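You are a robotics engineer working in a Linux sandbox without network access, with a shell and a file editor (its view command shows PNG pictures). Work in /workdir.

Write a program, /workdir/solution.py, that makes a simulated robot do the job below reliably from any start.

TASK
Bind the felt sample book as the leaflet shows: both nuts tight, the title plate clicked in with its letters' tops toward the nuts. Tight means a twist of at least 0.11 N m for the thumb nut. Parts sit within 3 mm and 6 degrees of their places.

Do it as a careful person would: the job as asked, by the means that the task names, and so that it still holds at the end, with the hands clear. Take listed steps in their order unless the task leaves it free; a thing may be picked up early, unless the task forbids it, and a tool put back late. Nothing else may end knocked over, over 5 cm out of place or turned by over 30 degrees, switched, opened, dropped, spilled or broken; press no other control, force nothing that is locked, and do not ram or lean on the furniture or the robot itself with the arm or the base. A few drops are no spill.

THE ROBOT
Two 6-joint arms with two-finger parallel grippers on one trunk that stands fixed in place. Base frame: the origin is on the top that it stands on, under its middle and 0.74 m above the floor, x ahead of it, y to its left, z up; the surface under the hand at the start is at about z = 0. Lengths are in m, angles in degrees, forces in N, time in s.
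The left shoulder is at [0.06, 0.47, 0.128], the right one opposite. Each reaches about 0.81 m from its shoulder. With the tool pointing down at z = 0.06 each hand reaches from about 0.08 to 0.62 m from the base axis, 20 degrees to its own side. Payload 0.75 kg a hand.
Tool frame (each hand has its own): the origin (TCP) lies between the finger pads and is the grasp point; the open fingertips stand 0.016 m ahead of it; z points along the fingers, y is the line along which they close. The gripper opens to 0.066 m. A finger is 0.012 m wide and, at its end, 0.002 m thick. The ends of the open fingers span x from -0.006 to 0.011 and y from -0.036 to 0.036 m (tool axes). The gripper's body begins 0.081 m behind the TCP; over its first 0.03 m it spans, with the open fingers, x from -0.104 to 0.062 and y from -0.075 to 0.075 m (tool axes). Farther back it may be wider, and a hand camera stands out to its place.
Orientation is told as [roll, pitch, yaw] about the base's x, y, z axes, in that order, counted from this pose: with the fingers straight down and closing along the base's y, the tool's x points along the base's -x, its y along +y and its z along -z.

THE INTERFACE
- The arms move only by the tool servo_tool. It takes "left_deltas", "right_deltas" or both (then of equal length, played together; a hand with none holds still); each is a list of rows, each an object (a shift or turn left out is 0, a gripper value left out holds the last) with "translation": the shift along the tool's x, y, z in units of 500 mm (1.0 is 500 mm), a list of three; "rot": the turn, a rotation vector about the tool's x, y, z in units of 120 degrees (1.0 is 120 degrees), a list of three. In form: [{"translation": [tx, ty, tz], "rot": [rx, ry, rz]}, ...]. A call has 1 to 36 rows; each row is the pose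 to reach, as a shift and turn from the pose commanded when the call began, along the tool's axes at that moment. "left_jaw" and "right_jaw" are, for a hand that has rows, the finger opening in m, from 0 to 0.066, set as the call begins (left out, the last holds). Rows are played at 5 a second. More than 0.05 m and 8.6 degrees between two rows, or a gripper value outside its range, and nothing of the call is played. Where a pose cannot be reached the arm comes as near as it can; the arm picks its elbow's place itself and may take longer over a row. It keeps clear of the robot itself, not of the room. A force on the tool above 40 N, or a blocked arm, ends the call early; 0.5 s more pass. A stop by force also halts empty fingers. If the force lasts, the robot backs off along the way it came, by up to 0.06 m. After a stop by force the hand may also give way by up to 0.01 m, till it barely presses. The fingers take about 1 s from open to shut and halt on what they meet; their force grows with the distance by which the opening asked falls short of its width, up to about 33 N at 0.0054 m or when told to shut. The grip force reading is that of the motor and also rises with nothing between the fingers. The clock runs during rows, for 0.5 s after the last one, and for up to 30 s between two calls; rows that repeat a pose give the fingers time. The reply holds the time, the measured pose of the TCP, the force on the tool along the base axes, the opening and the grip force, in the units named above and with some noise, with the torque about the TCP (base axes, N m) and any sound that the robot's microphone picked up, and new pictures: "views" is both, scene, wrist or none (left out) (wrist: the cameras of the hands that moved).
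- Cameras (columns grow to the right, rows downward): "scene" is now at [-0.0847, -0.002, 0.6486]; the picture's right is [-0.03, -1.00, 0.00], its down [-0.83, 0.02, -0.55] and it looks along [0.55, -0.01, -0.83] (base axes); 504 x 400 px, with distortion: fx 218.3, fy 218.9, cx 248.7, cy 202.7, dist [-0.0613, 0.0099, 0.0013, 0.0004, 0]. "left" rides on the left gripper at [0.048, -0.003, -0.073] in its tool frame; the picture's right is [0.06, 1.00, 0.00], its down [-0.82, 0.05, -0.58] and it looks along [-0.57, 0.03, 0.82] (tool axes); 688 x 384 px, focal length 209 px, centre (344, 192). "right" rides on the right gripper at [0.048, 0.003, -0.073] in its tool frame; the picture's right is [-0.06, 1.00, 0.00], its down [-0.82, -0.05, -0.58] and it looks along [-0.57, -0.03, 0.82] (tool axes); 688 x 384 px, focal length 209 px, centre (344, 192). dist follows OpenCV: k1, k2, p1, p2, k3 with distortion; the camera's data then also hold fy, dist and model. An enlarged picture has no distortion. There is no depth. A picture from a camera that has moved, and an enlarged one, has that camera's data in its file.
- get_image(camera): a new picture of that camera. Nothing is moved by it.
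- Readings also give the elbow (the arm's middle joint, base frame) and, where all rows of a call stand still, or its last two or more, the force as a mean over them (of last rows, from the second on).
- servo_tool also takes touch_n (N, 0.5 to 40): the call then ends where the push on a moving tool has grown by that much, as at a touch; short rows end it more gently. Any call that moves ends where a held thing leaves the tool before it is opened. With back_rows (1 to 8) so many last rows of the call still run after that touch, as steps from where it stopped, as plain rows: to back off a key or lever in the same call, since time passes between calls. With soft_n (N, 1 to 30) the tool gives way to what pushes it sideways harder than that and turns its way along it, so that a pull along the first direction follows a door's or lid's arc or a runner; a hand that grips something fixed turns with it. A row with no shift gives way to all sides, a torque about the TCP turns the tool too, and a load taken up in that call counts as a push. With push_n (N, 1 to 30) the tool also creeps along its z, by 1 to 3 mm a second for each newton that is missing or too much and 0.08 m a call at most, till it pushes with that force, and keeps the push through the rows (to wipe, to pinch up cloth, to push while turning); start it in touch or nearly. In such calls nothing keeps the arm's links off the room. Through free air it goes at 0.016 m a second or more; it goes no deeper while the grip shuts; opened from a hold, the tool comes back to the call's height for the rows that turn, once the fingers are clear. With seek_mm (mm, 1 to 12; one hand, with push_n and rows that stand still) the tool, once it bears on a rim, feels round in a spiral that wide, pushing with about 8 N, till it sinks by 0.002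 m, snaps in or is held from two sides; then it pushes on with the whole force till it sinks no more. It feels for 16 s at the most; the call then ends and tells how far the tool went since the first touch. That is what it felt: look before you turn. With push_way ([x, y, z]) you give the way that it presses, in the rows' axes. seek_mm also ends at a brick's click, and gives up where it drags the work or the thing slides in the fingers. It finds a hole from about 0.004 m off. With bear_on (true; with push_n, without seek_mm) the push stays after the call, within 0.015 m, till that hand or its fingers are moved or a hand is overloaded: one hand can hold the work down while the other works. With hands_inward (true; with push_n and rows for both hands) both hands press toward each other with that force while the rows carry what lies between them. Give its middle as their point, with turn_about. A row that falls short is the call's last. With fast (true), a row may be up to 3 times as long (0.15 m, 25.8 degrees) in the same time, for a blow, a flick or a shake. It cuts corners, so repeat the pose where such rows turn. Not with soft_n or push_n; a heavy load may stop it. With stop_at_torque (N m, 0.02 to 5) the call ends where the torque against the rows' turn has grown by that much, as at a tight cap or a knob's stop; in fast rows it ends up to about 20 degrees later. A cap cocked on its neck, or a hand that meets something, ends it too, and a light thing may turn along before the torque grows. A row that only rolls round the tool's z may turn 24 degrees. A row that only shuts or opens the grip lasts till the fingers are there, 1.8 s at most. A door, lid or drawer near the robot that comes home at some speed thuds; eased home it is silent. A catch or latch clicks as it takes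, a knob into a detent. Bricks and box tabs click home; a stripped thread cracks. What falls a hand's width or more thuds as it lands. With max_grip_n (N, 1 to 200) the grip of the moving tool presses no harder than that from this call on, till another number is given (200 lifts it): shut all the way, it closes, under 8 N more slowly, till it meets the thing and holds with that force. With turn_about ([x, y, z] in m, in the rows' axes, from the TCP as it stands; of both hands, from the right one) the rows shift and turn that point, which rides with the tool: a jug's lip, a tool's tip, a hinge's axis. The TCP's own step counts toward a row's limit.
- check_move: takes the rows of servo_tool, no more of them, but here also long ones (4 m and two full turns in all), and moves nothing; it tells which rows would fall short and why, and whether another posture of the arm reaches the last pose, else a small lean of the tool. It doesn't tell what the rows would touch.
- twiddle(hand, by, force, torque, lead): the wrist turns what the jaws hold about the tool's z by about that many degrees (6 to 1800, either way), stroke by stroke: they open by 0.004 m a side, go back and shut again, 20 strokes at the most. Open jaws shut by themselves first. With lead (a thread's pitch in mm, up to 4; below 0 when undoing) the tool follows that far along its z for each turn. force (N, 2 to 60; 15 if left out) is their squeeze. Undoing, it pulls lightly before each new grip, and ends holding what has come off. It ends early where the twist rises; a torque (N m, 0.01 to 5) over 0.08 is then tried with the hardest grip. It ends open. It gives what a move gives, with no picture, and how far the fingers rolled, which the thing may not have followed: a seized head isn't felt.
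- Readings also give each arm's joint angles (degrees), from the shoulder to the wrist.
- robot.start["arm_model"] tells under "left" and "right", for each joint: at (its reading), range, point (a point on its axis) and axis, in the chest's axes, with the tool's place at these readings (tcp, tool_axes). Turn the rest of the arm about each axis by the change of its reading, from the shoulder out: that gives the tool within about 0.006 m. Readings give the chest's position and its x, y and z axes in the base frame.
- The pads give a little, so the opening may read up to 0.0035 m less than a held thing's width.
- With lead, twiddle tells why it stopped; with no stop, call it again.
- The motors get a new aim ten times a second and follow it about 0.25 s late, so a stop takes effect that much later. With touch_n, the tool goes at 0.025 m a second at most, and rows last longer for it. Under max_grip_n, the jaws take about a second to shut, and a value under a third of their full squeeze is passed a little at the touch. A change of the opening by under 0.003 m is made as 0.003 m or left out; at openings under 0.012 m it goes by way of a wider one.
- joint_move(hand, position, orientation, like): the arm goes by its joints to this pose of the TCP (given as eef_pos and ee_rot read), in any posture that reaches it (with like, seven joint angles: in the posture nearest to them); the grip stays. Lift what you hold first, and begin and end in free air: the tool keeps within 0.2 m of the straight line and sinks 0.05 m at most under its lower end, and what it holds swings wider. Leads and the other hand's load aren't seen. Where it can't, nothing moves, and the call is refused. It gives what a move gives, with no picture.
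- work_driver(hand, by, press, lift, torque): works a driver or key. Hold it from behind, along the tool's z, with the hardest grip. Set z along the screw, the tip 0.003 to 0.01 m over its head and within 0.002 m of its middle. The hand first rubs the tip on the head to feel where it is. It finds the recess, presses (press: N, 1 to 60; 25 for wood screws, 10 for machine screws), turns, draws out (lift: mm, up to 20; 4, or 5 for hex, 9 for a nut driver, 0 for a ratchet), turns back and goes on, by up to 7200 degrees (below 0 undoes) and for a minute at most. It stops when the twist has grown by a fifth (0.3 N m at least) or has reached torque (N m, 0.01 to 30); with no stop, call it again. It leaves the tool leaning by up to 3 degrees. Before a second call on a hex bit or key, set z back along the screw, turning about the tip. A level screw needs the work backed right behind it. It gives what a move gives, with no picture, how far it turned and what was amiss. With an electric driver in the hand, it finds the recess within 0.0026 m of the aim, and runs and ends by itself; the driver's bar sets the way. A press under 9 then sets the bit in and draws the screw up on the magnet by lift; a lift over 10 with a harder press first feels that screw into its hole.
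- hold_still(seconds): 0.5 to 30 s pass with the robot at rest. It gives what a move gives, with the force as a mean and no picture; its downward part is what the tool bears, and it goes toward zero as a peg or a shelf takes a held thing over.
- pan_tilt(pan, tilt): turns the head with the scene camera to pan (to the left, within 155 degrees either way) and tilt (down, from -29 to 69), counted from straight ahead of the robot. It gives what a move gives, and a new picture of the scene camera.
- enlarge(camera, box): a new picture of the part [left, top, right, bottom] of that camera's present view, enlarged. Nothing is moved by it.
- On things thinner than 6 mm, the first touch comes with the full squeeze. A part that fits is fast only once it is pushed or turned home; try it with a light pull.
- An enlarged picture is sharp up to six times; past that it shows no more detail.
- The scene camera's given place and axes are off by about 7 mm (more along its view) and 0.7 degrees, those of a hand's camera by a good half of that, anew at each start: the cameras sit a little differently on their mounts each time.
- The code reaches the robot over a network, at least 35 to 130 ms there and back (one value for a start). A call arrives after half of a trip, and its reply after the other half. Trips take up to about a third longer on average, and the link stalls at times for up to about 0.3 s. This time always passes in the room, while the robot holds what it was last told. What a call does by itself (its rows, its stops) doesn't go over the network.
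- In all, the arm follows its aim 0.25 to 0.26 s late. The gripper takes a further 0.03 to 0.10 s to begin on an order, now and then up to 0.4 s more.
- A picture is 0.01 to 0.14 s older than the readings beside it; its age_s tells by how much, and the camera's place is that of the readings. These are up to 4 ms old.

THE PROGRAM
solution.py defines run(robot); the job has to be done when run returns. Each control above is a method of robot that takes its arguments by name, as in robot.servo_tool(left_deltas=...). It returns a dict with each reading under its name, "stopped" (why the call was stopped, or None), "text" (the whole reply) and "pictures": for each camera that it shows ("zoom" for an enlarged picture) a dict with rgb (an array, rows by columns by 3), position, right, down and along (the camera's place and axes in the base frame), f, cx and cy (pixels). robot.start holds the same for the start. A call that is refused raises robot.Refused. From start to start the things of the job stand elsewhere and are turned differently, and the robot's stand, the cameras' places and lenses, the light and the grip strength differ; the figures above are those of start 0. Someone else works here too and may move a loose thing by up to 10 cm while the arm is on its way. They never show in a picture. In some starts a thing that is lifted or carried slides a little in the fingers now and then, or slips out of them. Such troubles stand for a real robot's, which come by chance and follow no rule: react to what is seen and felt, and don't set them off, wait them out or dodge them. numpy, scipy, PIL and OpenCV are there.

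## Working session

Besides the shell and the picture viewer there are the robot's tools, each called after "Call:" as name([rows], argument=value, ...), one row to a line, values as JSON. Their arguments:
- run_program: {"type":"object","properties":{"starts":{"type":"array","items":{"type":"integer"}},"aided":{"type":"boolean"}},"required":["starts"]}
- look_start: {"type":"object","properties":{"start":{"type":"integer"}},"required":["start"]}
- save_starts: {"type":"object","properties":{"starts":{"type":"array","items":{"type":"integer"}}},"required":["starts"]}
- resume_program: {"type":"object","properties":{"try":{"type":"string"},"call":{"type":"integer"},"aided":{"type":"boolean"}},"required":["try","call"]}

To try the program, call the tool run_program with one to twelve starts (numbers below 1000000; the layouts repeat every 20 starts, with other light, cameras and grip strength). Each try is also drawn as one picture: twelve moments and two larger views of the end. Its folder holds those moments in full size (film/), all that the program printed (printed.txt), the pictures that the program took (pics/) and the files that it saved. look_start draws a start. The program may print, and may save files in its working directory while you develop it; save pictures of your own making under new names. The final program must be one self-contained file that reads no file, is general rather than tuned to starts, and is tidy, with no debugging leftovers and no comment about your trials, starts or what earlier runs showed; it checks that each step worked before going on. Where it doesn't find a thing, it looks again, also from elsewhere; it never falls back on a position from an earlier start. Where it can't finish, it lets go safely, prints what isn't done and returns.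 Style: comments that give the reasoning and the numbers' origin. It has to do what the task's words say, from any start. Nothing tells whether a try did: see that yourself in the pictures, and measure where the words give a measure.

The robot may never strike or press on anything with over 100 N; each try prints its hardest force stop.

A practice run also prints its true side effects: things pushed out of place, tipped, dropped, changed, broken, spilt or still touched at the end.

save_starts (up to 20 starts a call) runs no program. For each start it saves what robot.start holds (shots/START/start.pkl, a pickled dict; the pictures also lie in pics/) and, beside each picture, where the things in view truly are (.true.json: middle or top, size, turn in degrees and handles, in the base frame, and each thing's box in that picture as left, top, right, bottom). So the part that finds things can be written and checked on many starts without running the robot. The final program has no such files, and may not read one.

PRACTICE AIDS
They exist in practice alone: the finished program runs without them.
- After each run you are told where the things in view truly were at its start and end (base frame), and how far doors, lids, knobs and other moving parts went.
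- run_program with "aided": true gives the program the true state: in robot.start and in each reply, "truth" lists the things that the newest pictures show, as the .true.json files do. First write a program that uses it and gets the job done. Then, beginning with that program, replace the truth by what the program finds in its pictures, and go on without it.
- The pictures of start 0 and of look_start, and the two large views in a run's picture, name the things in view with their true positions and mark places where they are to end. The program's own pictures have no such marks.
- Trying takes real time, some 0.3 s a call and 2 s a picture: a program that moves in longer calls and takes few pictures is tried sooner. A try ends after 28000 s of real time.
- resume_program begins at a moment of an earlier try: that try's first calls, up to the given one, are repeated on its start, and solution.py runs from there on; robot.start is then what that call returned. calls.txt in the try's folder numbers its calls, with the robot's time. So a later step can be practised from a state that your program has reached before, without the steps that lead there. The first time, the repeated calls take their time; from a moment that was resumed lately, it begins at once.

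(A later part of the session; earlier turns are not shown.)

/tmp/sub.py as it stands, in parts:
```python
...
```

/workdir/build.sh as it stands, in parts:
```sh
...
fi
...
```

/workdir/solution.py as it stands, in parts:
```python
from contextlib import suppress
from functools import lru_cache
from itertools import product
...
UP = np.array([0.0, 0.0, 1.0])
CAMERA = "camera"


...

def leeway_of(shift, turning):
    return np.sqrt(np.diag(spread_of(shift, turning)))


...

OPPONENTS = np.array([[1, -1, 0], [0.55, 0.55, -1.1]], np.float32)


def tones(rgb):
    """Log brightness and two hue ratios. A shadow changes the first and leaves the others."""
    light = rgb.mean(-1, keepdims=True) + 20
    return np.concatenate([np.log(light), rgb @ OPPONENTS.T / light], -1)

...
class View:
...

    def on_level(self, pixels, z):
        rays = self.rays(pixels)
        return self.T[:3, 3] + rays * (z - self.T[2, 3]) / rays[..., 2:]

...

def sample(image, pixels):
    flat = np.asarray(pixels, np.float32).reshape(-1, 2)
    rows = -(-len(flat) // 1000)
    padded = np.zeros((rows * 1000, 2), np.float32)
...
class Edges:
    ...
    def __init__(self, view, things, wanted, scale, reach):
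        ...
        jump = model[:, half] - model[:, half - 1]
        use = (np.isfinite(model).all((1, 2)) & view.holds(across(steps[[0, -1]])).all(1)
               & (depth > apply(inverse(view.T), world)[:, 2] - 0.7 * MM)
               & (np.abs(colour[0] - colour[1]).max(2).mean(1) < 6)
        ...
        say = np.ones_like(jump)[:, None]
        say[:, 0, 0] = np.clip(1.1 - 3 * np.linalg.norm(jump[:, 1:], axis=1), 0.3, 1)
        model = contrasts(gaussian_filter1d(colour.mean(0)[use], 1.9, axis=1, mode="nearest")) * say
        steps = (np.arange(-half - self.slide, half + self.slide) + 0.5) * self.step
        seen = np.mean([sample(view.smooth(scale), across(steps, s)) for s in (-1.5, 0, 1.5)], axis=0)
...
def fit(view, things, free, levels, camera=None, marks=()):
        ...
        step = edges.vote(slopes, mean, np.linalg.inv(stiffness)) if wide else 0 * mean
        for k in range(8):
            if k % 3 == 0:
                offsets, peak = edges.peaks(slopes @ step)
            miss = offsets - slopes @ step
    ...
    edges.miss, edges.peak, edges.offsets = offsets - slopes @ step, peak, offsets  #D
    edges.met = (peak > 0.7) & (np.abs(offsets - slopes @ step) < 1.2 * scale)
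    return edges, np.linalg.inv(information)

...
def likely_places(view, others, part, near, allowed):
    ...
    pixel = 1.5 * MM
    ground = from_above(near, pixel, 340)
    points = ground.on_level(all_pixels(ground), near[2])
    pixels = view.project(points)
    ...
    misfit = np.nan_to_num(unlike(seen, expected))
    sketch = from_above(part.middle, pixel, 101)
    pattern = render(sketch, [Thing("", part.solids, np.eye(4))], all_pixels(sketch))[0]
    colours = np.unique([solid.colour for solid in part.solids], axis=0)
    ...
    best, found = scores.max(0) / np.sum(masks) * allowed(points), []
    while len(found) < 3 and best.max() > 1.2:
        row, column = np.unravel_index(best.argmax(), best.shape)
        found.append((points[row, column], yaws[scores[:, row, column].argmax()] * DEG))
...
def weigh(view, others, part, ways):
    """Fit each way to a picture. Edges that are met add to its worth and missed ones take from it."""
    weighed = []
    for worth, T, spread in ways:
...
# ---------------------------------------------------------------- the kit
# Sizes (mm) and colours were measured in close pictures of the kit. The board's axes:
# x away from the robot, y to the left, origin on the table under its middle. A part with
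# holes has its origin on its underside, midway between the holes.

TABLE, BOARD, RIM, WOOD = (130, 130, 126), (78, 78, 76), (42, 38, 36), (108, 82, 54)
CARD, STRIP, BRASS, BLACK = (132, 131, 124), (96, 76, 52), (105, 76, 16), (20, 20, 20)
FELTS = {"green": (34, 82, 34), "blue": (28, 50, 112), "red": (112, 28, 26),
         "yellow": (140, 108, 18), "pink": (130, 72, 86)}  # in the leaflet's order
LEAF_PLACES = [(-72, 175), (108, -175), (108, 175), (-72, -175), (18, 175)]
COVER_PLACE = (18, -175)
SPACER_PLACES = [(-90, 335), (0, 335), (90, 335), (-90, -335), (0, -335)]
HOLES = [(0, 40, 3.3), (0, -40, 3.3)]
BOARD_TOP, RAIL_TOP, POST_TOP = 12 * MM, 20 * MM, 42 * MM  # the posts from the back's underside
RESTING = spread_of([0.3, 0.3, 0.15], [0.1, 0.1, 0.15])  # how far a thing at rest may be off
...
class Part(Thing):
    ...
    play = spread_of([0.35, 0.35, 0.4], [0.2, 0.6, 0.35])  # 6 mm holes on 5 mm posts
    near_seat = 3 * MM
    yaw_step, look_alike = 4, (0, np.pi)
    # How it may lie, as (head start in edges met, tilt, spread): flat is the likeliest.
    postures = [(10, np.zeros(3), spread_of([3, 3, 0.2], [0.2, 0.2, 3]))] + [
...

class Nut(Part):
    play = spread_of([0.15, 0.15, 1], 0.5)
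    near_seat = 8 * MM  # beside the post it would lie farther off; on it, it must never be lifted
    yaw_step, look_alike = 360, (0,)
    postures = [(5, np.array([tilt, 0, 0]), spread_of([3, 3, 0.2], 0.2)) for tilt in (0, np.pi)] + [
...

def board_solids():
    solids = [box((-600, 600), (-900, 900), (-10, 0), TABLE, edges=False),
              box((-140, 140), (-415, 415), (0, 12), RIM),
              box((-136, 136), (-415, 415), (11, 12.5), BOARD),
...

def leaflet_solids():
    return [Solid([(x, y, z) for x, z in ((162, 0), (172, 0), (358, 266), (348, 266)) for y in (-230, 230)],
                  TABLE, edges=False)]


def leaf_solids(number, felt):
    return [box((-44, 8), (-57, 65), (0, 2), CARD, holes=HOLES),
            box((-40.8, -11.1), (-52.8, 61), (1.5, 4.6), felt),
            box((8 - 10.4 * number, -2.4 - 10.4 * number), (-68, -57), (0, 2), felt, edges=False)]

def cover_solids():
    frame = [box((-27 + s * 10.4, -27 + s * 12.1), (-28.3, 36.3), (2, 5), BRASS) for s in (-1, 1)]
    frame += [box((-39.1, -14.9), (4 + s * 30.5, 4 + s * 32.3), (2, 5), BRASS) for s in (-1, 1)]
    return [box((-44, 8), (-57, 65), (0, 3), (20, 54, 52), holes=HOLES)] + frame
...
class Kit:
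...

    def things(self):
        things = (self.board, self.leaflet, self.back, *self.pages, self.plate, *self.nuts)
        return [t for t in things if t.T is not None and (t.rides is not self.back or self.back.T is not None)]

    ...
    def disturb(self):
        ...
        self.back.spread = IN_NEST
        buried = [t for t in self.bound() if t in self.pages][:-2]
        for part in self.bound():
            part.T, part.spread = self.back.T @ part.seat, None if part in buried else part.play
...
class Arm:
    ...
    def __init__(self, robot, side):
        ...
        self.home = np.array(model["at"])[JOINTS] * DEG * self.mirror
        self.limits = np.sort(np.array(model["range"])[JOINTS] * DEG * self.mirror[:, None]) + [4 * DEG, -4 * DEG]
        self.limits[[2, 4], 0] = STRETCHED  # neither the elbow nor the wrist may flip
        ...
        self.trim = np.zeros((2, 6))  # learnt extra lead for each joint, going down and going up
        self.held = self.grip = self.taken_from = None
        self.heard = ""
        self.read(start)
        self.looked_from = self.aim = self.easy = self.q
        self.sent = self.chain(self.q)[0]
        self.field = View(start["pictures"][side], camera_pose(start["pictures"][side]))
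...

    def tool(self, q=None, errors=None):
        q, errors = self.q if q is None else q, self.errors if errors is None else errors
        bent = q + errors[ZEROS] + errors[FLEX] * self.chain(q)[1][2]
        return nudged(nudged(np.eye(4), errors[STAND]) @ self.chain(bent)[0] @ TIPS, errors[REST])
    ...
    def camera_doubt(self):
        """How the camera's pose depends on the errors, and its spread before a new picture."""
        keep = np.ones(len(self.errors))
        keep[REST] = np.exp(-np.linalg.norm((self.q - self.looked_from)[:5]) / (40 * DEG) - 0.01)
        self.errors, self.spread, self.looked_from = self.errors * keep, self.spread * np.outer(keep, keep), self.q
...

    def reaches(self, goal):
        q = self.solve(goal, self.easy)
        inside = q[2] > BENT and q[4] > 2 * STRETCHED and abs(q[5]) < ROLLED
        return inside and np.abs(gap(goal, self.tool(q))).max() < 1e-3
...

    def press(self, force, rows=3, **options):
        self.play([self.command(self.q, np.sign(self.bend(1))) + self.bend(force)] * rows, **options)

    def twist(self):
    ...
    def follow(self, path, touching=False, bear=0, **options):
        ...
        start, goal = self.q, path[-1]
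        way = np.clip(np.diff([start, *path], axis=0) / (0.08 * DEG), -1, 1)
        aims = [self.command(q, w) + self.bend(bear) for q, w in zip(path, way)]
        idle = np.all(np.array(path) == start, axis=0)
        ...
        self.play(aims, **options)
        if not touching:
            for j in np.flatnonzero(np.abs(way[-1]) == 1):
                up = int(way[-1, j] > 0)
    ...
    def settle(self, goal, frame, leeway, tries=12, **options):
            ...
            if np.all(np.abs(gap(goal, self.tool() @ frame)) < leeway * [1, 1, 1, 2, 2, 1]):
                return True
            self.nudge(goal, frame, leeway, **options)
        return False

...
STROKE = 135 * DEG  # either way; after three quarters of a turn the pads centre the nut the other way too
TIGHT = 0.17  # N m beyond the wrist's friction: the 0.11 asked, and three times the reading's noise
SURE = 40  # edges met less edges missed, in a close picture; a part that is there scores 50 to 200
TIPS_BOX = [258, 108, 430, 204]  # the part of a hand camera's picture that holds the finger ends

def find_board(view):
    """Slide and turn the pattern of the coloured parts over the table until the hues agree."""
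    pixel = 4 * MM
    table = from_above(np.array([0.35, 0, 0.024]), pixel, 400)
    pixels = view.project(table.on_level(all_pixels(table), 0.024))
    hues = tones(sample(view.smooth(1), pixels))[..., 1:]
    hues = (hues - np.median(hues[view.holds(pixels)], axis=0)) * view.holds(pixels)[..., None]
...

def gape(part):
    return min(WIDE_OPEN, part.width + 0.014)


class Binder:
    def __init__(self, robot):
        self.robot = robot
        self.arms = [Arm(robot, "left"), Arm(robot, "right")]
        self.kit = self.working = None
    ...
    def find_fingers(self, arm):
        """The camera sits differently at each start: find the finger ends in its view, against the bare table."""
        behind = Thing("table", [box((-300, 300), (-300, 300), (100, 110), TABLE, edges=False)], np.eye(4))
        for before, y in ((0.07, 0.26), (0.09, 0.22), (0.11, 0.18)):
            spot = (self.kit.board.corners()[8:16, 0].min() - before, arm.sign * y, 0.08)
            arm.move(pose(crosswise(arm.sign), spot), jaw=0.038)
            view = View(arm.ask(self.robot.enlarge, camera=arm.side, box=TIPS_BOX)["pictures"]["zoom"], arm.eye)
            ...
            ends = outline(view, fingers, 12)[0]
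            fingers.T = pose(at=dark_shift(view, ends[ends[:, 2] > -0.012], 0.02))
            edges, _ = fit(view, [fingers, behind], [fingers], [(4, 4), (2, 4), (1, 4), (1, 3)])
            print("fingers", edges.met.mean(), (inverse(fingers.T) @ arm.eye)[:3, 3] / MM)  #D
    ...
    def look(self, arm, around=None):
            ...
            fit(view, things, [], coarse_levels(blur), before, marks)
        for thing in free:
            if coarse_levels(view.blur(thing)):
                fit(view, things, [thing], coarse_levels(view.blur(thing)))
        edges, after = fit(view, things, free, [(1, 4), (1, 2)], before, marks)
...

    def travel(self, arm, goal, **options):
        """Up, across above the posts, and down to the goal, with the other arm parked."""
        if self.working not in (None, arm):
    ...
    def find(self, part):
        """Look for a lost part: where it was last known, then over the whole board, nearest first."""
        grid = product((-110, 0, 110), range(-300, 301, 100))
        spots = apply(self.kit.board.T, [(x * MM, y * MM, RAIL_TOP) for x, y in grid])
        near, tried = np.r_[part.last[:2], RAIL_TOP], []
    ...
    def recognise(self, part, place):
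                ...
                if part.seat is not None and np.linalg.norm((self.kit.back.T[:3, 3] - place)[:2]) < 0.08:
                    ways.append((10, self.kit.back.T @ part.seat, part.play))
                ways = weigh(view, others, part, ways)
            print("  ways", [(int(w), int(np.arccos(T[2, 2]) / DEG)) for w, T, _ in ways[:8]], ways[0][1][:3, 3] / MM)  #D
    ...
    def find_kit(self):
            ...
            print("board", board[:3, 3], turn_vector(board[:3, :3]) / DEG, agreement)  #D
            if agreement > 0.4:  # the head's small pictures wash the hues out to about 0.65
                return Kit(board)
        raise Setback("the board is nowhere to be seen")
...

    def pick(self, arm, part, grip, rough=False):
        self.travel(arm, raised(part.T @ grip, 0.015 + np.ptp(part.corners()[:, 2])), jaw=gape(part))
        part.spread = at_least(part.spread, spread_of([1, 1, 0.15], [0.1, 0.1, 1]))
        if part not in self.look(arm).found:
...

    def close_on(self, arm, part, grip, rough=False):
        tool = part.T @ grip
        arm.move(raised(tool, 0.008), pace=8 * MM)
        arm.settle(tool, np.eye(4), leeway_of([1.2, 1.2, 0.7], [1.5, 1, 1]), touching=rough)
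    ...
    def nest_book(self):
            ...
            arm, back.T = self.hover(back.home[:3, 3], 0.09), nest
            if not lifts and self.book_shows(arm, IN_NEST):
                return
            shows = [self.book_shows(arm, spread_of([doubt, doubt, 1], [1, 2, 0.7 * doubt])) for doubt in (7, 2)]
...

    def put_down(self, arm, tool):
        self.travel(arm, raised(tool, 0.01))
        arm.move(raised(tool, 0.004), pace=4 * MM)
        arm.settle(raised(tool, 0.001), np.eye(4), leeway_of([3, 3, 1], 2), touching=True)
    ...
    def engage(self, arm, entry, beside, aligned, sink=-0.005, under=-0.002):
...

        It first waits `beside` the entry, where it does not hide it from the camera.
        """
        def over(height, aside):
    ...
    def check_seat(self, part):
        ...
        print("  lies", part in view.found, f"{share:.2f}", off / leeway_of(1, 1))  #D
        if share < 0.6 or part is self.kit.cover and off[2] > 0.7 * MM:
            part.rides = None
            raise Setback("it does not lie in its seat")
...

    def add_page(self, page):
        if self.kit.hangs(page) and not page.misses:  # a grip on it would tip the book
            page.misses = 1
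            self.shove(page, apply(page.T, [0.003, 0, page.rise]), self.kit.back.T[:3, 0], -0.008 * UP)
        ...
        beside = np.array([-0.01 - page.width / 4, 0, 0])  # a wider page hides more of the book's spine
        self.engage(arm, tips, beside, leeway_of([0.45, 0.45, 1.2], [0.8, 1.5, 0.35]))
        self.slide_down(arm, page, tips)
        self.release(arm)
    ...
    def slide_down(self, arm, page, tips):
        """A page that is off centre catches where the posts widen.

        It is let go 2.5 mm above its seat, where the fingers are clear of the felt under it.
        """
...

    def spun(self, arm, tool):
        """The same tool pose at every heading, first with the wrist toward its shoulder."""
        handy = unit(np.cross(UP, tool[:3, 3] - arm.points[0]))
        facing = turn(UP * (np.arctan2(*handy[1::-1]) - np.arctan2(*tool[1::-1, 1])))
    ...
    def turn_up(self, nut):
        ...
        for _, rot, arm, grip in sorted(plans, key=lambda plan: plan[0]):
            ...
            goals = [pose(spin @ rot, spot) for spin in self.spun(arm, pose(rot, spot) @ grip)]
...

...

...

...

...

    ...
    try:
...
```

View /tmp/leaflets.png

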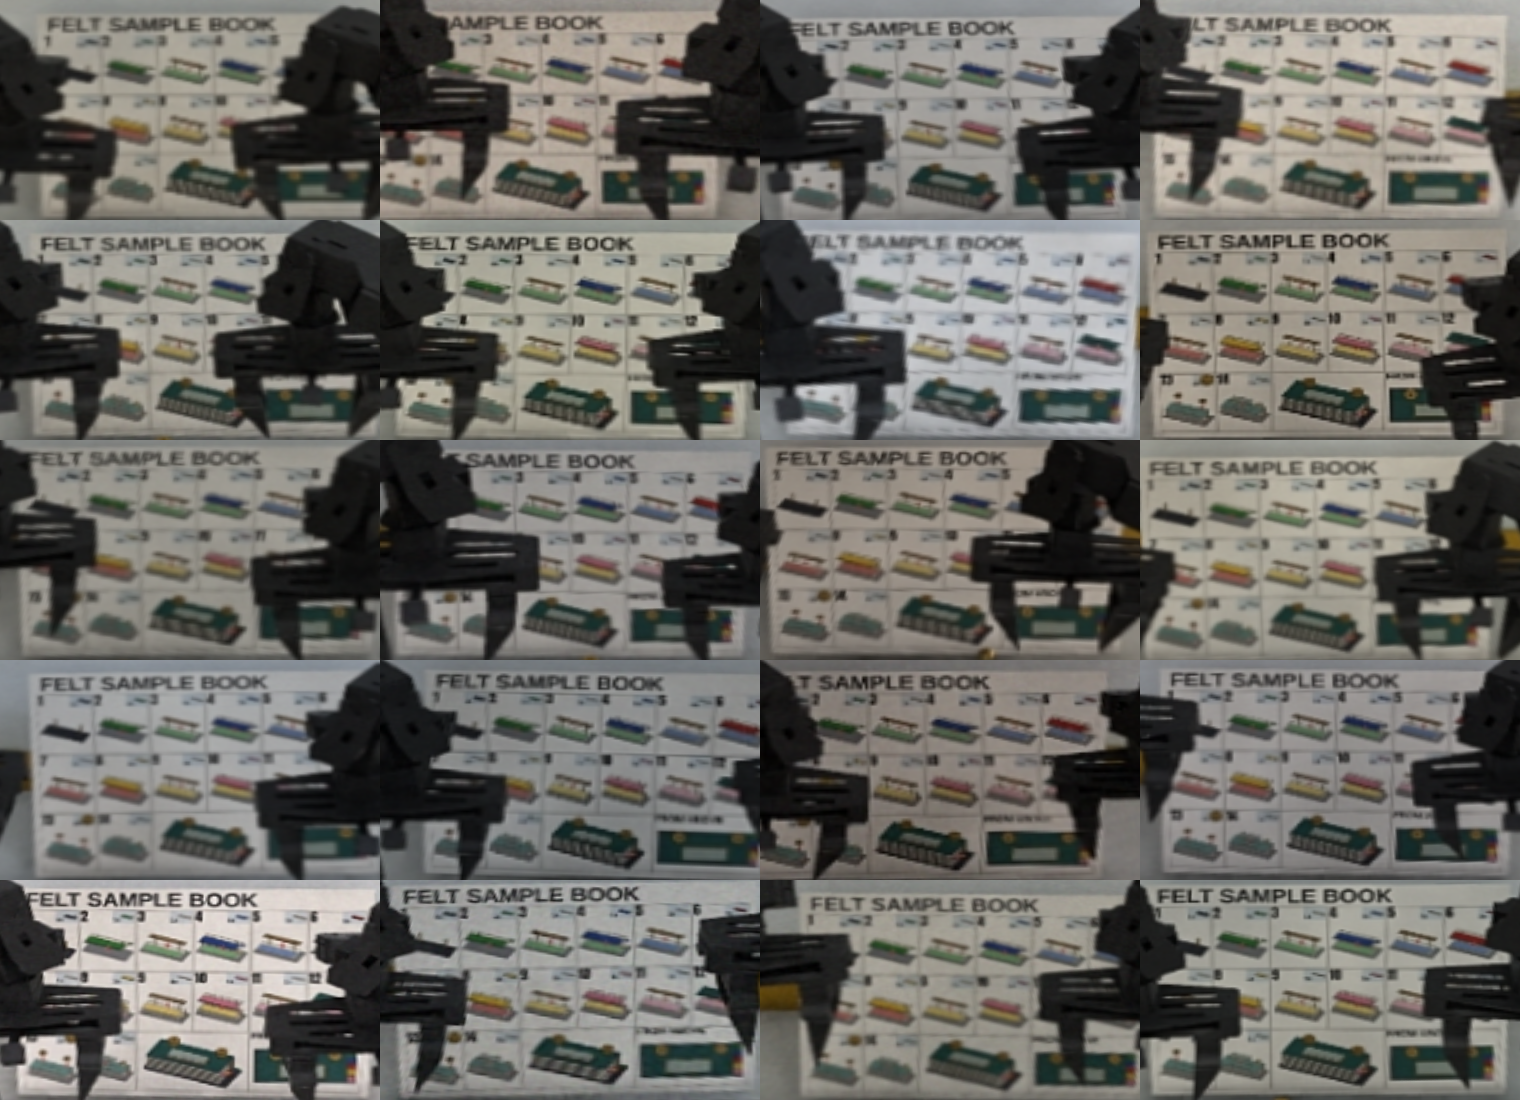

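```bash
cd /workdir && cat > /tmp/t1.py <<'EOF'
exec(open('/tmp/sub.py').read())

sub('a', 'from contextlib import suppress\n', '''"""Bind the felt sample book.

The leaflet's order is: on the back cover's two posts go the green, blue, red, yellow and pink
leaf, each with a spacer on it, then the front cover, the two thumb nuts and the title plate.

The holes leave half a millimetre of play, while the arms' readings are off by millimetres and
degrees. So the program keeps a solid model of the kit and fits its edges to the hand cameras'
pictures. Each picture tells where the parts are, how one sits in the fingers, and how far off
the arm reads. No part is gripped before a picture has shown it, and none counts as placed before
a picture shows it in its seat. A step that fails raises Setback; the part is then sought anew.

Poses are 4 x 4 matrices in the base frame, in metres. A step is a shift and a rotation vector,
and a spread is the covariance of a step.
"""

from contextlib import suppress
''')
sub('a', 'CAMERA = "camera"\n', 'CAMERA = "camera"  # what the fingers and a held part ride on\n')
sub('a', '''def leeway_of(shift, turning):
''', '''def leeway_of(shift, turning):
    """The size of a step, from mm and degrees (one each, or three)."""
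''')
sub('a', '''OPPONENTS = np.array([[1, -1, 0], [0.55, 0.55, -1.1]], np.float32)
''', '''OPPONENTS = np.array([[1, -1, 0], [0.55, 0.55, -1.1]], np.float32)  # red against green, yellow against blue
''')
sub('a', '''    light = rgb.mean(-1, keepdims=True) + 20
''', '''    light = rgb.mean(-1, keepdims=True) + 20  # 20 grey levels keep the grain of dark parts from counting
''')
sub('a', '''    def on_level(self, pixels, z):
''', '''    def on_level(self, pixels, z):
        """The points at height z that these pixels show."""
''')
sub('a', '''def sample(image, pixels):
''', '''def sample(image, pixels):
    """Interpolated colours at any array of pixels, folded into rows as remap limits a map's width."""
''')
sub('a', '''        use = (np.isfinite(model).all((1, 2)) & view.holds(across(steps[[0, -1]])).all(1)
''', '''        # An edge is of use where it is in view, not hidden, away from corners, and has contrast.
        use = (np.isfinite(model).all((1, 2)) & view.holds(across(steps[[0, -1]])).all(1)
''')
sub('a', '''        say[:, 0, 0] = np.clip(1.1 - 3 * np.linalg.norm(jump[:, 1:], axis=1), 0.3, 1)
''', '''        say[:, 0, 0] = np.clip(1.1 - 3 * np.linalg.norm(jump[:, 1:], axis=1), 0.3, 1)
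        # The model is blurred as much as the lens and the smoothing blur the picture.
''')
sub('a', '''        for k in range(8):
            if k % 3 == 0:
''', '''        for k in range(8):  # reweighted least squares, ever less tolerant of edges that disagree
            if k % 3 == 0:
''')
sub('a', '''    edges.met = (peak > 0.7) & (np.abs(offsets - slopes @ step) < 1.2 * scale)
''', '''    # An edge is met if its profile explains half the variance (0.7 squared), about a pixel from its place.
    edges.met = (peak > 0.7) & (np.abs(offsets - slopes @ step) < 1.2 * scale)
''')
sub('a', '''    ground = from_above(near, pixel, 340)
''', '''    ground = from_above(near, pixel, 340)  # half a metre square, about what a hand's camera takes in
''')
sub('a', '''    sketch = from_above(part.middle, pixel, 101)
''', '''    sketch = from_above(part.middle, pixel, 101)  # holds the longest part
''')
sub('a', '''    while len(found) < 3 and best.max() > 1.2:
''', '''    while len(found) < 3 and best.max() > 1.2:  # of 9 at most: a faint likeness is worth a closer look
''')
sub('a', '''    """Fit each way to a picture. Edges that are met add to its worth and missed ones take from it."""
''', '''    """Fit each way to a picture, and keep those within 35 edges (a side of a part) of the best.

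    Edges that are met add to a way's worth and missed ones take from it.
    """
''')

sub('b', '''# Sizes (mm) and colours were measured in close pictures of the kit. The board's axes:
# x away from the robot, y to the left, origin on the table under its middle. A part with
# holes has its origin on its underside, midway between the holes.
''', '''# Sizes (mm) and colours were measured in close pictures of the kit. The board's axes:
# x away from the robot, y to the left, origin on the table under its middle. A part with
# holes has its origin on its underside, midway between the holes.
# The rails and the nest are fixed to the board, so once that is found they tell where to look
# first for each part. A part that does not show there is sought all over the board.
''')
sub('b', 'LEAF_PLACES', 'LEAF_RAILS', 0)
sub('b', 'COVER_PLACE', 'COVER_RAILS', 0)
sub('b', 'SPACER_PLACES', 'SPACER_RAILS', 0)
sub('b', '''HOLES = [(0, 40, 3.3), (0, -40, 3.3)]
''', '''HOLES = [(0, 40, 3.3), (0, -40, 3.3)]  # x, y and radius
''')
sub('b', '''    near_seat = 3 * MM
    yaw_step, look_alike = 4, (0, np.pi)
''', '''    near_seat = 3 * MM  # the task's tolerance
    yaw_step, look_alike = 4, (0, np.pi)  # a search's step in degrees, and the headings that it confuses
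''')
sub('b', '''class Nut(Part):
''', '''class Nut(Part):
    """A thumb nut: round, 18 mm wide and 13 mm high. It may stand either way up, lie on its side or lean."""

''')
sub('b', '''def board_solids():
''', '''def board_solids():
    """The table, the board with its rim, each part's rails, two pegs and the nest."""
''')
sub('b', '''def leaflet_solids():
''', '''def leaflet_solids():
    """The leaflet leans back just behind the board. It stands loose, so no hand may touch it."""
''')
sub('b', '''def leaf_solids(number, felt):
''', '''def leaf_solids(number, felt):
    """The card, its felt, and its tab, which steps along the edge from leaf to leaf."""
''')
sub('b', '''def cover_solids():
''', '''def cover_solids():
    """The front cover with the brass frame that takes the title plate."""
''')
sub('b', '''    def things(self):
''', '''    def things(self):
        """All whose place is known."""
''')
sub('b', '''        buried = [t for t in self.bound() if t in self.pages][:-2]
''', '''        buried = [t for t in self.bound() if t in self.pages][:-2]  # too little of these shows to fit them
''')

sub('c', '''        self.limits = np.sort(''', '''        # Commands lead the joints by some degrees, so plans stay 4 short of the stops.
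        self.limits = np.sort(''')
sub('c', '''        self.held = self.grip = self.taken_from = None
''', '''        self.held = self.grip = self.taken_from = None  # a part, its pose in the tool's axes, and the tool's then
''')
sub('c', '''        self.looked_from = self.aim = self.easy = self.q
''', '''        self.looked_from = self.aim = self.easy = self.q  # the last picture's joints, their command, a seed for plans
''')
sub('c', '''    def tool(self, q=None, errors=None):
''', '''    def tool(self, q=None, errors=None):
        """Where the finger ends truly are at these joint readings."""
''')
sub('c', '''        keep = np.ones(len(self.errors))
''', '''        keep = np.ones(len(self.errors))  # what was learnt of the rest fades over 40 degrees of the joints' travel
''')
sub('c', '''    def reaches(self, goal):
''', '''    def reaches(self, goal):
        """Whether the arm gets there with room to spare."""
''')
sub('c', '''    def press(self, force, rows=3, **options):
''', '''    def press(self, force, rows=3, **options):
        """Bear down with this force from where the hand is."""
''')
sub('c', '''        way = np.clip(np.diff([start, *path], axis=0) / (0.08 * DEG), -1, 1)
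''', '''        way = np.clip(np.diff([start, *path], axis=0) / (0.08 * DEG), -1, 1)  # under half the scatter, the lead fades
''')
sub('c', '''        if not touching:
''', '''        if not touching:  # in free air, what a joint fell short by is friction: learn a third of it
''')

sub('d', '''TIGHT = 0.17  # N m beyond the wrist's friction: the 0.11 asked, and three times the reading's noise
SURE = 40  # edges met less edges missed, in a close picture; a part that is there scores 50 to 200
''', '''TIGHT = 0.17  # N m beyond the wrist's friction: the 0.11 asked, and three times the reading's noise
SURE = 40  # edges met less edges missed, of the 60 (a nut) to 200 (a leaf) that a close picture holds
''')
sub('d', '''    """Slide and turn the pattern of the coloured parts over the table until the hues agree."""
''', '''    """Slide and turn the pattern of the coloured parts over the table until the hues agree.

    Gives the board's pose and the agreement, 1 at best. The felts lie 0.024 m high.
    """
''')
sub('d', '''def gape(part):
''', '''def gape(part):
    """The opening for a part: 7 mm of room a side."""
''')
sub('d', '''class Binder:
''', '''class Binder:
    """The job's steps. One arm works at a time, and the other waits parked."""

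''')
sub('d', '''        """The camera sits differently at each start: find the finger ends in its view, against the bare table."""
''', '''        """The camera's seat is only roughly known: find the finger ends in its view, against the bare table."""
''')
sub('d', '''            spot = (self.kit.board.corners()[8:16, 0].min() - before, arm.sign * y, 0.08)
''', '''            spot = (near_edge - before, arm.sign * y, 0.08)
''')
sub('d', '''        for before, y in ((0.07, 0.26)''', '''        near_edge = apply(self.kit.board.T, self.kit.board.solids[1].corners)[:, 0].min()
        for before, y in ((0.07, 0.26)''')
sub('d', '''            fingers.T = pose(at=dark_shift(view, ends[ends[:, 2] > -0.012], 0.02))
''', '''            fingers.T = pose(at=dark_shift(view, ends[ends[:, 2] > -0.012], 0.02))  # by their last 12 mm
''')
sub('d', '''        for thing in free:
            if coarse_levels(view.blur(thing)):
''', '''        for thing in free:  # first the camera, then each doubtful thing alone, then all together
            if coarse_levels(view.blur(thing)):
''')
sub('d', '''    def travel(self, arm, goal, **options):
''', '''    def travel(self, arm, goal, **options):
''')
sub('d', '''        grid = product((-110, 0, 110), range(-300, 301, 100))
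''', '''        grid = product((-110, 0, 110), range(-300, 301, 100))  # the views overlap, so the fingers hide nothing for good
''')
sub('d', '''                    ways.append((10, self.kit.back.T @ part.seat, part.play))
''', '''                    ways.append((10, self.kit.back.T @ part.seat, part.play))  # it may have fallen into its seat
''')
sub('d', '''            if agreement > 0.4:  # the head's small pictures wash the hues out to about 0.65
''', '''            if agreement > 0.4:  # the head's small pictures wash out a third of the hues
''')
sub('d', '''    def pick(self, arm, part, grip, rough=False):
''', '''    def pick(self, arm, part, grip, rough=False):
        """Stop 15 mm above the part and look again, as someone may have moved it meanwhile; then grip it."""
''')
sub('d', '''    def close_on(self, arm, part, grip, rough=False):
''', '''    def close_on(self, arm, part, grip, rough=False):
        """Go down to a grip and shut. The opening has to match the part's width."""
''')
sub('d', '''    def put_down(self, arm, tool):
''', '''    def put_down(self, arm, tool):
        """Let the held part go from 1 mm above a tool pose."""
''')
sub('d', '''        It first waits `beside` the entry, where it does not hide it from the camera.
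''', '''        It first waits `beside` the entry, where it does not hide it from the camera. Then it is brought
        within the leeway `aligned` just above it, and goes down. If it lands short, it rises and tries anew.
''')
sub('d', '''        if share < 0.6 or part is self.kit.cover and off[2] > 0.7 * MM:
''', '''        if share < 0.6 or part is self.kit.cover and off[2] > 0.7 * MM:  # most of its face has to show its colour
''')
sub('d', '''    def add_page(self, page):
''', '''    def add_page(self, page):
        """Thread a leaf, a spacer or the front cover onto the posts."""
''')
sub('d', '''        self.engage(arm, tips, beside, leeway_of([0.45, 0.45, 1.2], [0.8, 1.5, 0.35]))
''', '''        # Half a millimetre of play; 0.35 degrees of yaw take half of that at the holes, 40 mm out.
        self.engage(arm, tips, beside, leeway_of([0.45, 0.45, 1.2], [0.8, 1.5, 0.35]))
''')
sub('d', '''        """A page that is off centre catches where the posts widen.

        It is let go''', '''        """Lead a page down the posts. Off centre, it catches where they widen, and is then tried a little aside.

        It is let go''')
sub('d', '''    def spun(self, arm, tool):
        """The same tool pose at every heading, first with the wrist toward its shoulder."""
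''', '''    def spun(self, arm, tool):
        """The turns that give a tool pose every heading, first the one with the wrist toward its shoulder."""
''')
sub('d', '''            spot = apply(self.kit.board.T, [-0.02, arm.sign * 0.175,''', '''            # By now the leaves are gone, and the board is bare between their rails.
            spot = apply(self.kit.board.T, [-0.02, arm.sign * 0.175,''')
sub('d', '''        self.engage(arm, entry, aside, leeway_of([0.4, 0.4, 1.2], [1, 1, 10]), under=-0.0007)
''', '''        # A nut that has missed stands on the post's tip, so any depth that a picture can tell is enough.
        self.engage(arm, entry, aside, leeway_of([0.4, 0.4, 1.2], [1, 1, 10]), under=-0.0007)
''')
sub('d', '''        """Run a nut down in strokes of the last joint alone, so that the hand stays over the post."""
''', '''        """Run a nut down in strokes of the last joint alone, so that the hand stays over the post.

        It counts as tight when two new grips have each met the twist TIGHT within 55 degrees,
        which the pads' give and the wrist's lag take up.
        """
''')
sub('d', '''        for _ in range(45):  # it takes about ten strokes, and at times as many dry ones
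''', '''        for _ in range(45):  # the thread is ten strokes long; the rest allows for empty ones, to centre the hand
''')
sub('d', '''                    step = (8 if max(twists[-3:]) > 0.07 else 33) * DEG
''', '''                    step = (8 if max(twists[-3:]) > 0.07 else 33) * DEG  # small steps near the end spare the thread
                    # A hand that strays by 2.5 mm would drag the book.
''')
sub('d', '''    def add_plate(self, plate):
''', '''    def add_plate(self, plate):
        """Lay the plate in its frame, its letters' tops toward the nuts (the back cover's x), and click it in."""
''')
sub('d', '''    def snapped(self):
''', '''    def snapped(self):
        """The plate's catch is the only thing here that snaps."""
''')
sub('d', '''        tool = pose(rot, apply(plate.T, [0, 0, 0.0065]) - rot @ PAD)
''', '''        tool = pose(rot, apply(plate.T, [0, 0, 0.0065]) - rot @ PAD)  # its face, while it stands 1 mm proud
''')
sub('d', '''def run(robot):
''', '''def run(robot):
    """Put the parts in place in the leaflet's order, and leave the hands open and clear of the book."""
''')
EOF
python /tmp/t1.py && ./build.sh final && awk 'length>120 {print FILENAME": "FNR": "length}' solution.py; wc -l solution.py; grep -n -i -E "start|trial|run[s ]|earlier|debug" solution.py | grep "#\|\"\"\"" 
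```

```text
1846 solution.py
397:        """Whether this share of a thing's edges is met, and about a third of those that run either way.
603:    # How it may lie, as (head start in edges met, tilt, spread): flat is the likeliest.
1011:        way = np.clip(np.diff([start, *path], axis=0) / (0.08 * DEG), -1, 1)  # under half the scatter, the lead fades
1670:        """Run a nut down in strokes of the last joint alone, so that the hand stays over the post.
```

```bash
cd /workdir && cat > /tmp/t2.py <<'EOF'
exec(open('/tmp/sub.py').read())
sub('d', '''            if not lifts and self.book_shows(arm, IN_NEST):
''', '''            if arm is None or not lifts and self.book_shows(arm, IN_NEST):
''')
EOF
python /tmp/t2.py; ./build.sh final; cat > tools/unused.py <<'EOF'
import ast,collections
src=open('/workdir/solution.py').read(); t=ast.parse(src)
loads=collections.Counter()
for n in ast.walk(t):
    if isinstance(n,ast.Name) and isinstance(n.ctx,ast.Load): loads[n.id]+=1
    if isinstance(n,ast.Attribute) and isinstance(n.ctx,ast.Load): loads[n.attr]+=1
for n in ast.walk(t):
    if isinstance(n,(ast.FunctionDef,ast.ClassDef)) and not loads[n.name] and not n.name.startswith('__'): print('def',n.name,n.lineno)
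    if isinstance(n,ast.Attribute) and isinstance(n.ctx,ast.Store) and not loads[n.attr]: print('attr',n.attr,n.lineno)
    if isinstance(n,(ast.Import,ast.ImportFrom)):
        for a in n.names:
            if not loads[a.asname or a.name]: print('import',a.name)
for n in t.body:
    if isinstance(n,ast.Assign):
        for x in ast.walk(n):
            if isinstance(x,ast.Name) and isinstance(x.ctx,ast.Store) and not loads[x.id]: print('const',x.id,x.lineno)
for f in ast.walk(t):
    if isinstance(f,ast.FunctionDef):
        l={x.id for x in ast.walk(f) if isinstance(x,ast.Name) and isinstance(x.ctx,ast.Load)}
        s={x.id for x in ast.walk(f) if isinstance(x,ast.Name) and isinstance(x.ctx,ast.Store)}|{a.arg for a in f.args.args}
        u=s-l-{'_','self'}
        if u: print('local',f.name,u)
        if not ast.get_docstring(f) and f.end_lineno-f.lineno>7 and f.name!='__init__': print('   nodoc',f.name,f.end_lineno-f.lineno)
EOF
python tools/unused.py; grep -n "print(" solution.py; cat -s solution.py | wc -l; awk 'NF==0{b++; if(b>2) print "blank run", FNR; next}{b=0}' solution.py
```

```text
def run 1828
1823:                print(f"{part.name}: {setback}")
1839:        print("The book is bound.")
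1841:        print(f"Stopped: {setback}. Not done:", ", ".join(part.name for _, part in left) or "the whole book")
1783
```

```bash
cd /workdir && grep -n "options" solution.py; grep -n "touch_n\|max_grip\|soft_n\|push_n" solution.py; grep -n "options\|\*\*o" tools/*.py | head
```

```text
962:    def play(self, aims, jaw=None, **options):
968:            options[f"{self.side}_deltas"] = [
972:                options[f"{self.side}_jaw"] = float(jaw)
973:            self.read(self.ask(self.robot.servo_tool, **options))
979:    def hold(self, rows=1, jaw=None, **options):
980:        self.play([self.aim] * rows, jaw, **options)
992:    def press(self, force, rows=3, **options):
994:        self.play([self.command(self.q, np.sign(self.bend(1))) + self.bend(force)] * rows, **options)
1008:    def follow(self, path, touching=False, bear=0, **options):
1015:        self.play(aims, **options)
1022:    def move(self, *goals, pace=25 * MM, **options):
1037:        self.follow(path[1:], **options)
1039:    def nudge(self, goal, frame, leeway, **options):
1055:        self.follow([q], **options)
1057:    def settle(self, goal, frame, leeway, tries=12, **options):
1065:            self.nudge(goal, frame, leeway, **options)
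1136:    def park(self, arm, **options):
1140:        arm.move(raised(now, max(0, CRUISE - now[2, 3])), rest, pace=35 * MM, **options)
1215:    def travel(self, arm, goal, **options):
1220:        if "jaw" in options and arm.tool()[2, 3] < CRUISE - 0.015:  # fingers must not move beside a post
1223:        arm.move(*[raised(T, CRUISE - T[2, 3]) for T in (now, goal) if T[2, 3] < CRUISE], goal, **options)
tools/ba.py:5:np.set_printoptions(suppress=True,linewidth=200,precision=2)
tools/bias.py:2:np.set_printoptions(suppress=True,precision=2,linewidth=200)
tools/cap.py:4:np.set_printoptions(suppress=True,precision=2,linewidth=200)
tools/eng.py:2:np.set_printoptions(suppress=True,precision=2,linewidth=200)
tools/sabotage.py:2:def _dropping_play(self, aims, jaw=None, **o):
tools/sabotage.py:9:            if fuse: _play(self, aims[:fuse], jaw, **o)
tools/sabotage.py:15:    _play(self, aims, jaw, **o)
tools/t10.py:3:np.set_printoptions(suppress=True,precision=2,linewidth=220)
tools/t2.py:2:np.set_printoptions(suppress=True,linewidth=200,precision=2)
tools/t3.py:3:np.set_printoptions(suppress=True,linewidth=200,precision=3)
```

```bash
cd /workdir && cat > /tmp/t3.py <<'EOF'
exec(open('/tmp/sub.py').read())
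sub('c', 'def play(self, aims, jaw=None, **options):', 'def play(self, aims, jaw=None):')
sub('c', '''            options[f"{self.side}_deltas"] = [
                {"translation": (D[:3, 3] / 0.5).tolist(), "rot": (turn_vector(D[:3, :3]) / (120 * DEG)).tolist()}
                for D in steps]
            if jaw is not None:
                options[f"{self.side}_jaw"] = float(jaw)
            self.read(self.ask(self.robot.servo_tool, **options))
''', '''            call = {f"{self.side}_deltas": [
                {"translation": (D[:3, 3] / 0.5).tolist(), "rot": (turn_vector(D[:3, :3]) / (120 * DEG)).tolist()}
                for D in steps]}
            if jaw is not None:
                call[f"{self.side}_jaw"] = float(jaw)
            self.read(self.ask(self.robot.servo_tool, **call))
''')
sub('c', '''    def hold(self, rows=1, jaw=None, **options):
        self.play([self.aim] * rows, jaw, **options)''', '''    def hold(self, rows, jaw=None):
        self.play([self.aim] * rows, jaw)''')
sub('c', 'def press(self, force, rows=3, **options):', 'def press(self, force, rows=3):')
sub('c', '] * rows, **options)', '] * rows)')
sub('c', '''    def follow(self, path, touching=False, bear=0, **options):
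        """Lead the joints along a path, then ease off to where friction holds them best."""
''', '''    def follow(self, path, touching=False, bear=0, jaw=None):
        """Lead the joints along a path, bearing down with `bear` newtons, then ease off to where friction holds."""
''')
sub('c', 'self.play(aims, **options)', 'self.play(aims, jaw)')
sub('c', 'def nudge(self, goal, frame, leeway, **options):', 'def nudge(self, goal, frame, leeway, touching=False):')
sub('c', 'self.follow([q], **options)', 'self.follow([q], touching)')
sub('c', 'def settle(self, goal, frame, leeway, tries=12, **options):', 'def settle(self, goal, frame, leeway, tries=12, touching=False):')
sub('c', '''                return True
            self.nudge(goal, frame, leeway, **options)
        return False''', '''                return
            self.nudge(goal, frame, leeway, touching)''')
sub('d', 'def park(self, arm, **options):', 'def park(self, arm):')
sub('d', 'rest, pace=35 * MM, **options)', 'rest, pace=35 * MM)')
sub('d', 'def travel(self, arm, goal, **options):', 'def travel(self, arm, goal, jaw=None):')
sub('d', 'if "jaw" in options and arm.tool()', 'if jaw is not None and arm.tool()')
sub('d', 'if T[2, 3] < CRUISE], goal, **options)', 'if T[2, 3] < CRUISE], goal, jaw=jaw)')
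EOF
python /tmp/t3.py; grep -n "settle(" src/*.py; sed -i 's/def _logged_follow(self, path, touching=False, \*\*o):/def _logged_follow(self, path, touching=False, **o):/' tools/tail.py; ./build.sh final; python tools/unused.py;  awk 'length>120 {print FILENAME": "FNR": "length}' solution.py; grep -n "options" solution.py
```

```text
src/c_arm.py:276:    def settle(self, goal, frame, leeway, tries=12, touching=False):
src/d_job.py:301:        arm.settle(tool, np.eye(4), leeway_of([1.2, 1.2, 0.7], [1.5, 1, 1]), touching=rough)
src/d_job.py:371:                arm.settle(tool, np.eye(4), leeway_of([0.8, 0.8, 1], 3), tries=8, touching=True)
src/d_job.py:422:            arm.settle(raised(nest, 0.006), arm.grip, aligned, tries=20)
src/d_job.py:440:        arm.settle(raised(tool, 0.001), np.eye(4), leeway_of([3, 3, 1], 2), touching=True)
src/d_job.py:479:            arm.settle(over(0.0025, aside), arm.grip, aligned, tries=25)
src/d_job.py:556:            arm.settle(below(0.006), arm.grip, leeway_of([0.6, 0.6, 2.5], [1.2, 2, 0.45]), tries=8, touching=True)
src/d_job.py:749:        arm.settle(raised(tool, 0.002), np.eye(4), leeway_of([1.2, 1.2, 1], 2))
def run 1827
1022:    def move(self, *goals, pace=25 * MM, **options):
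1037:        self.follow(path[1:], **options)
```

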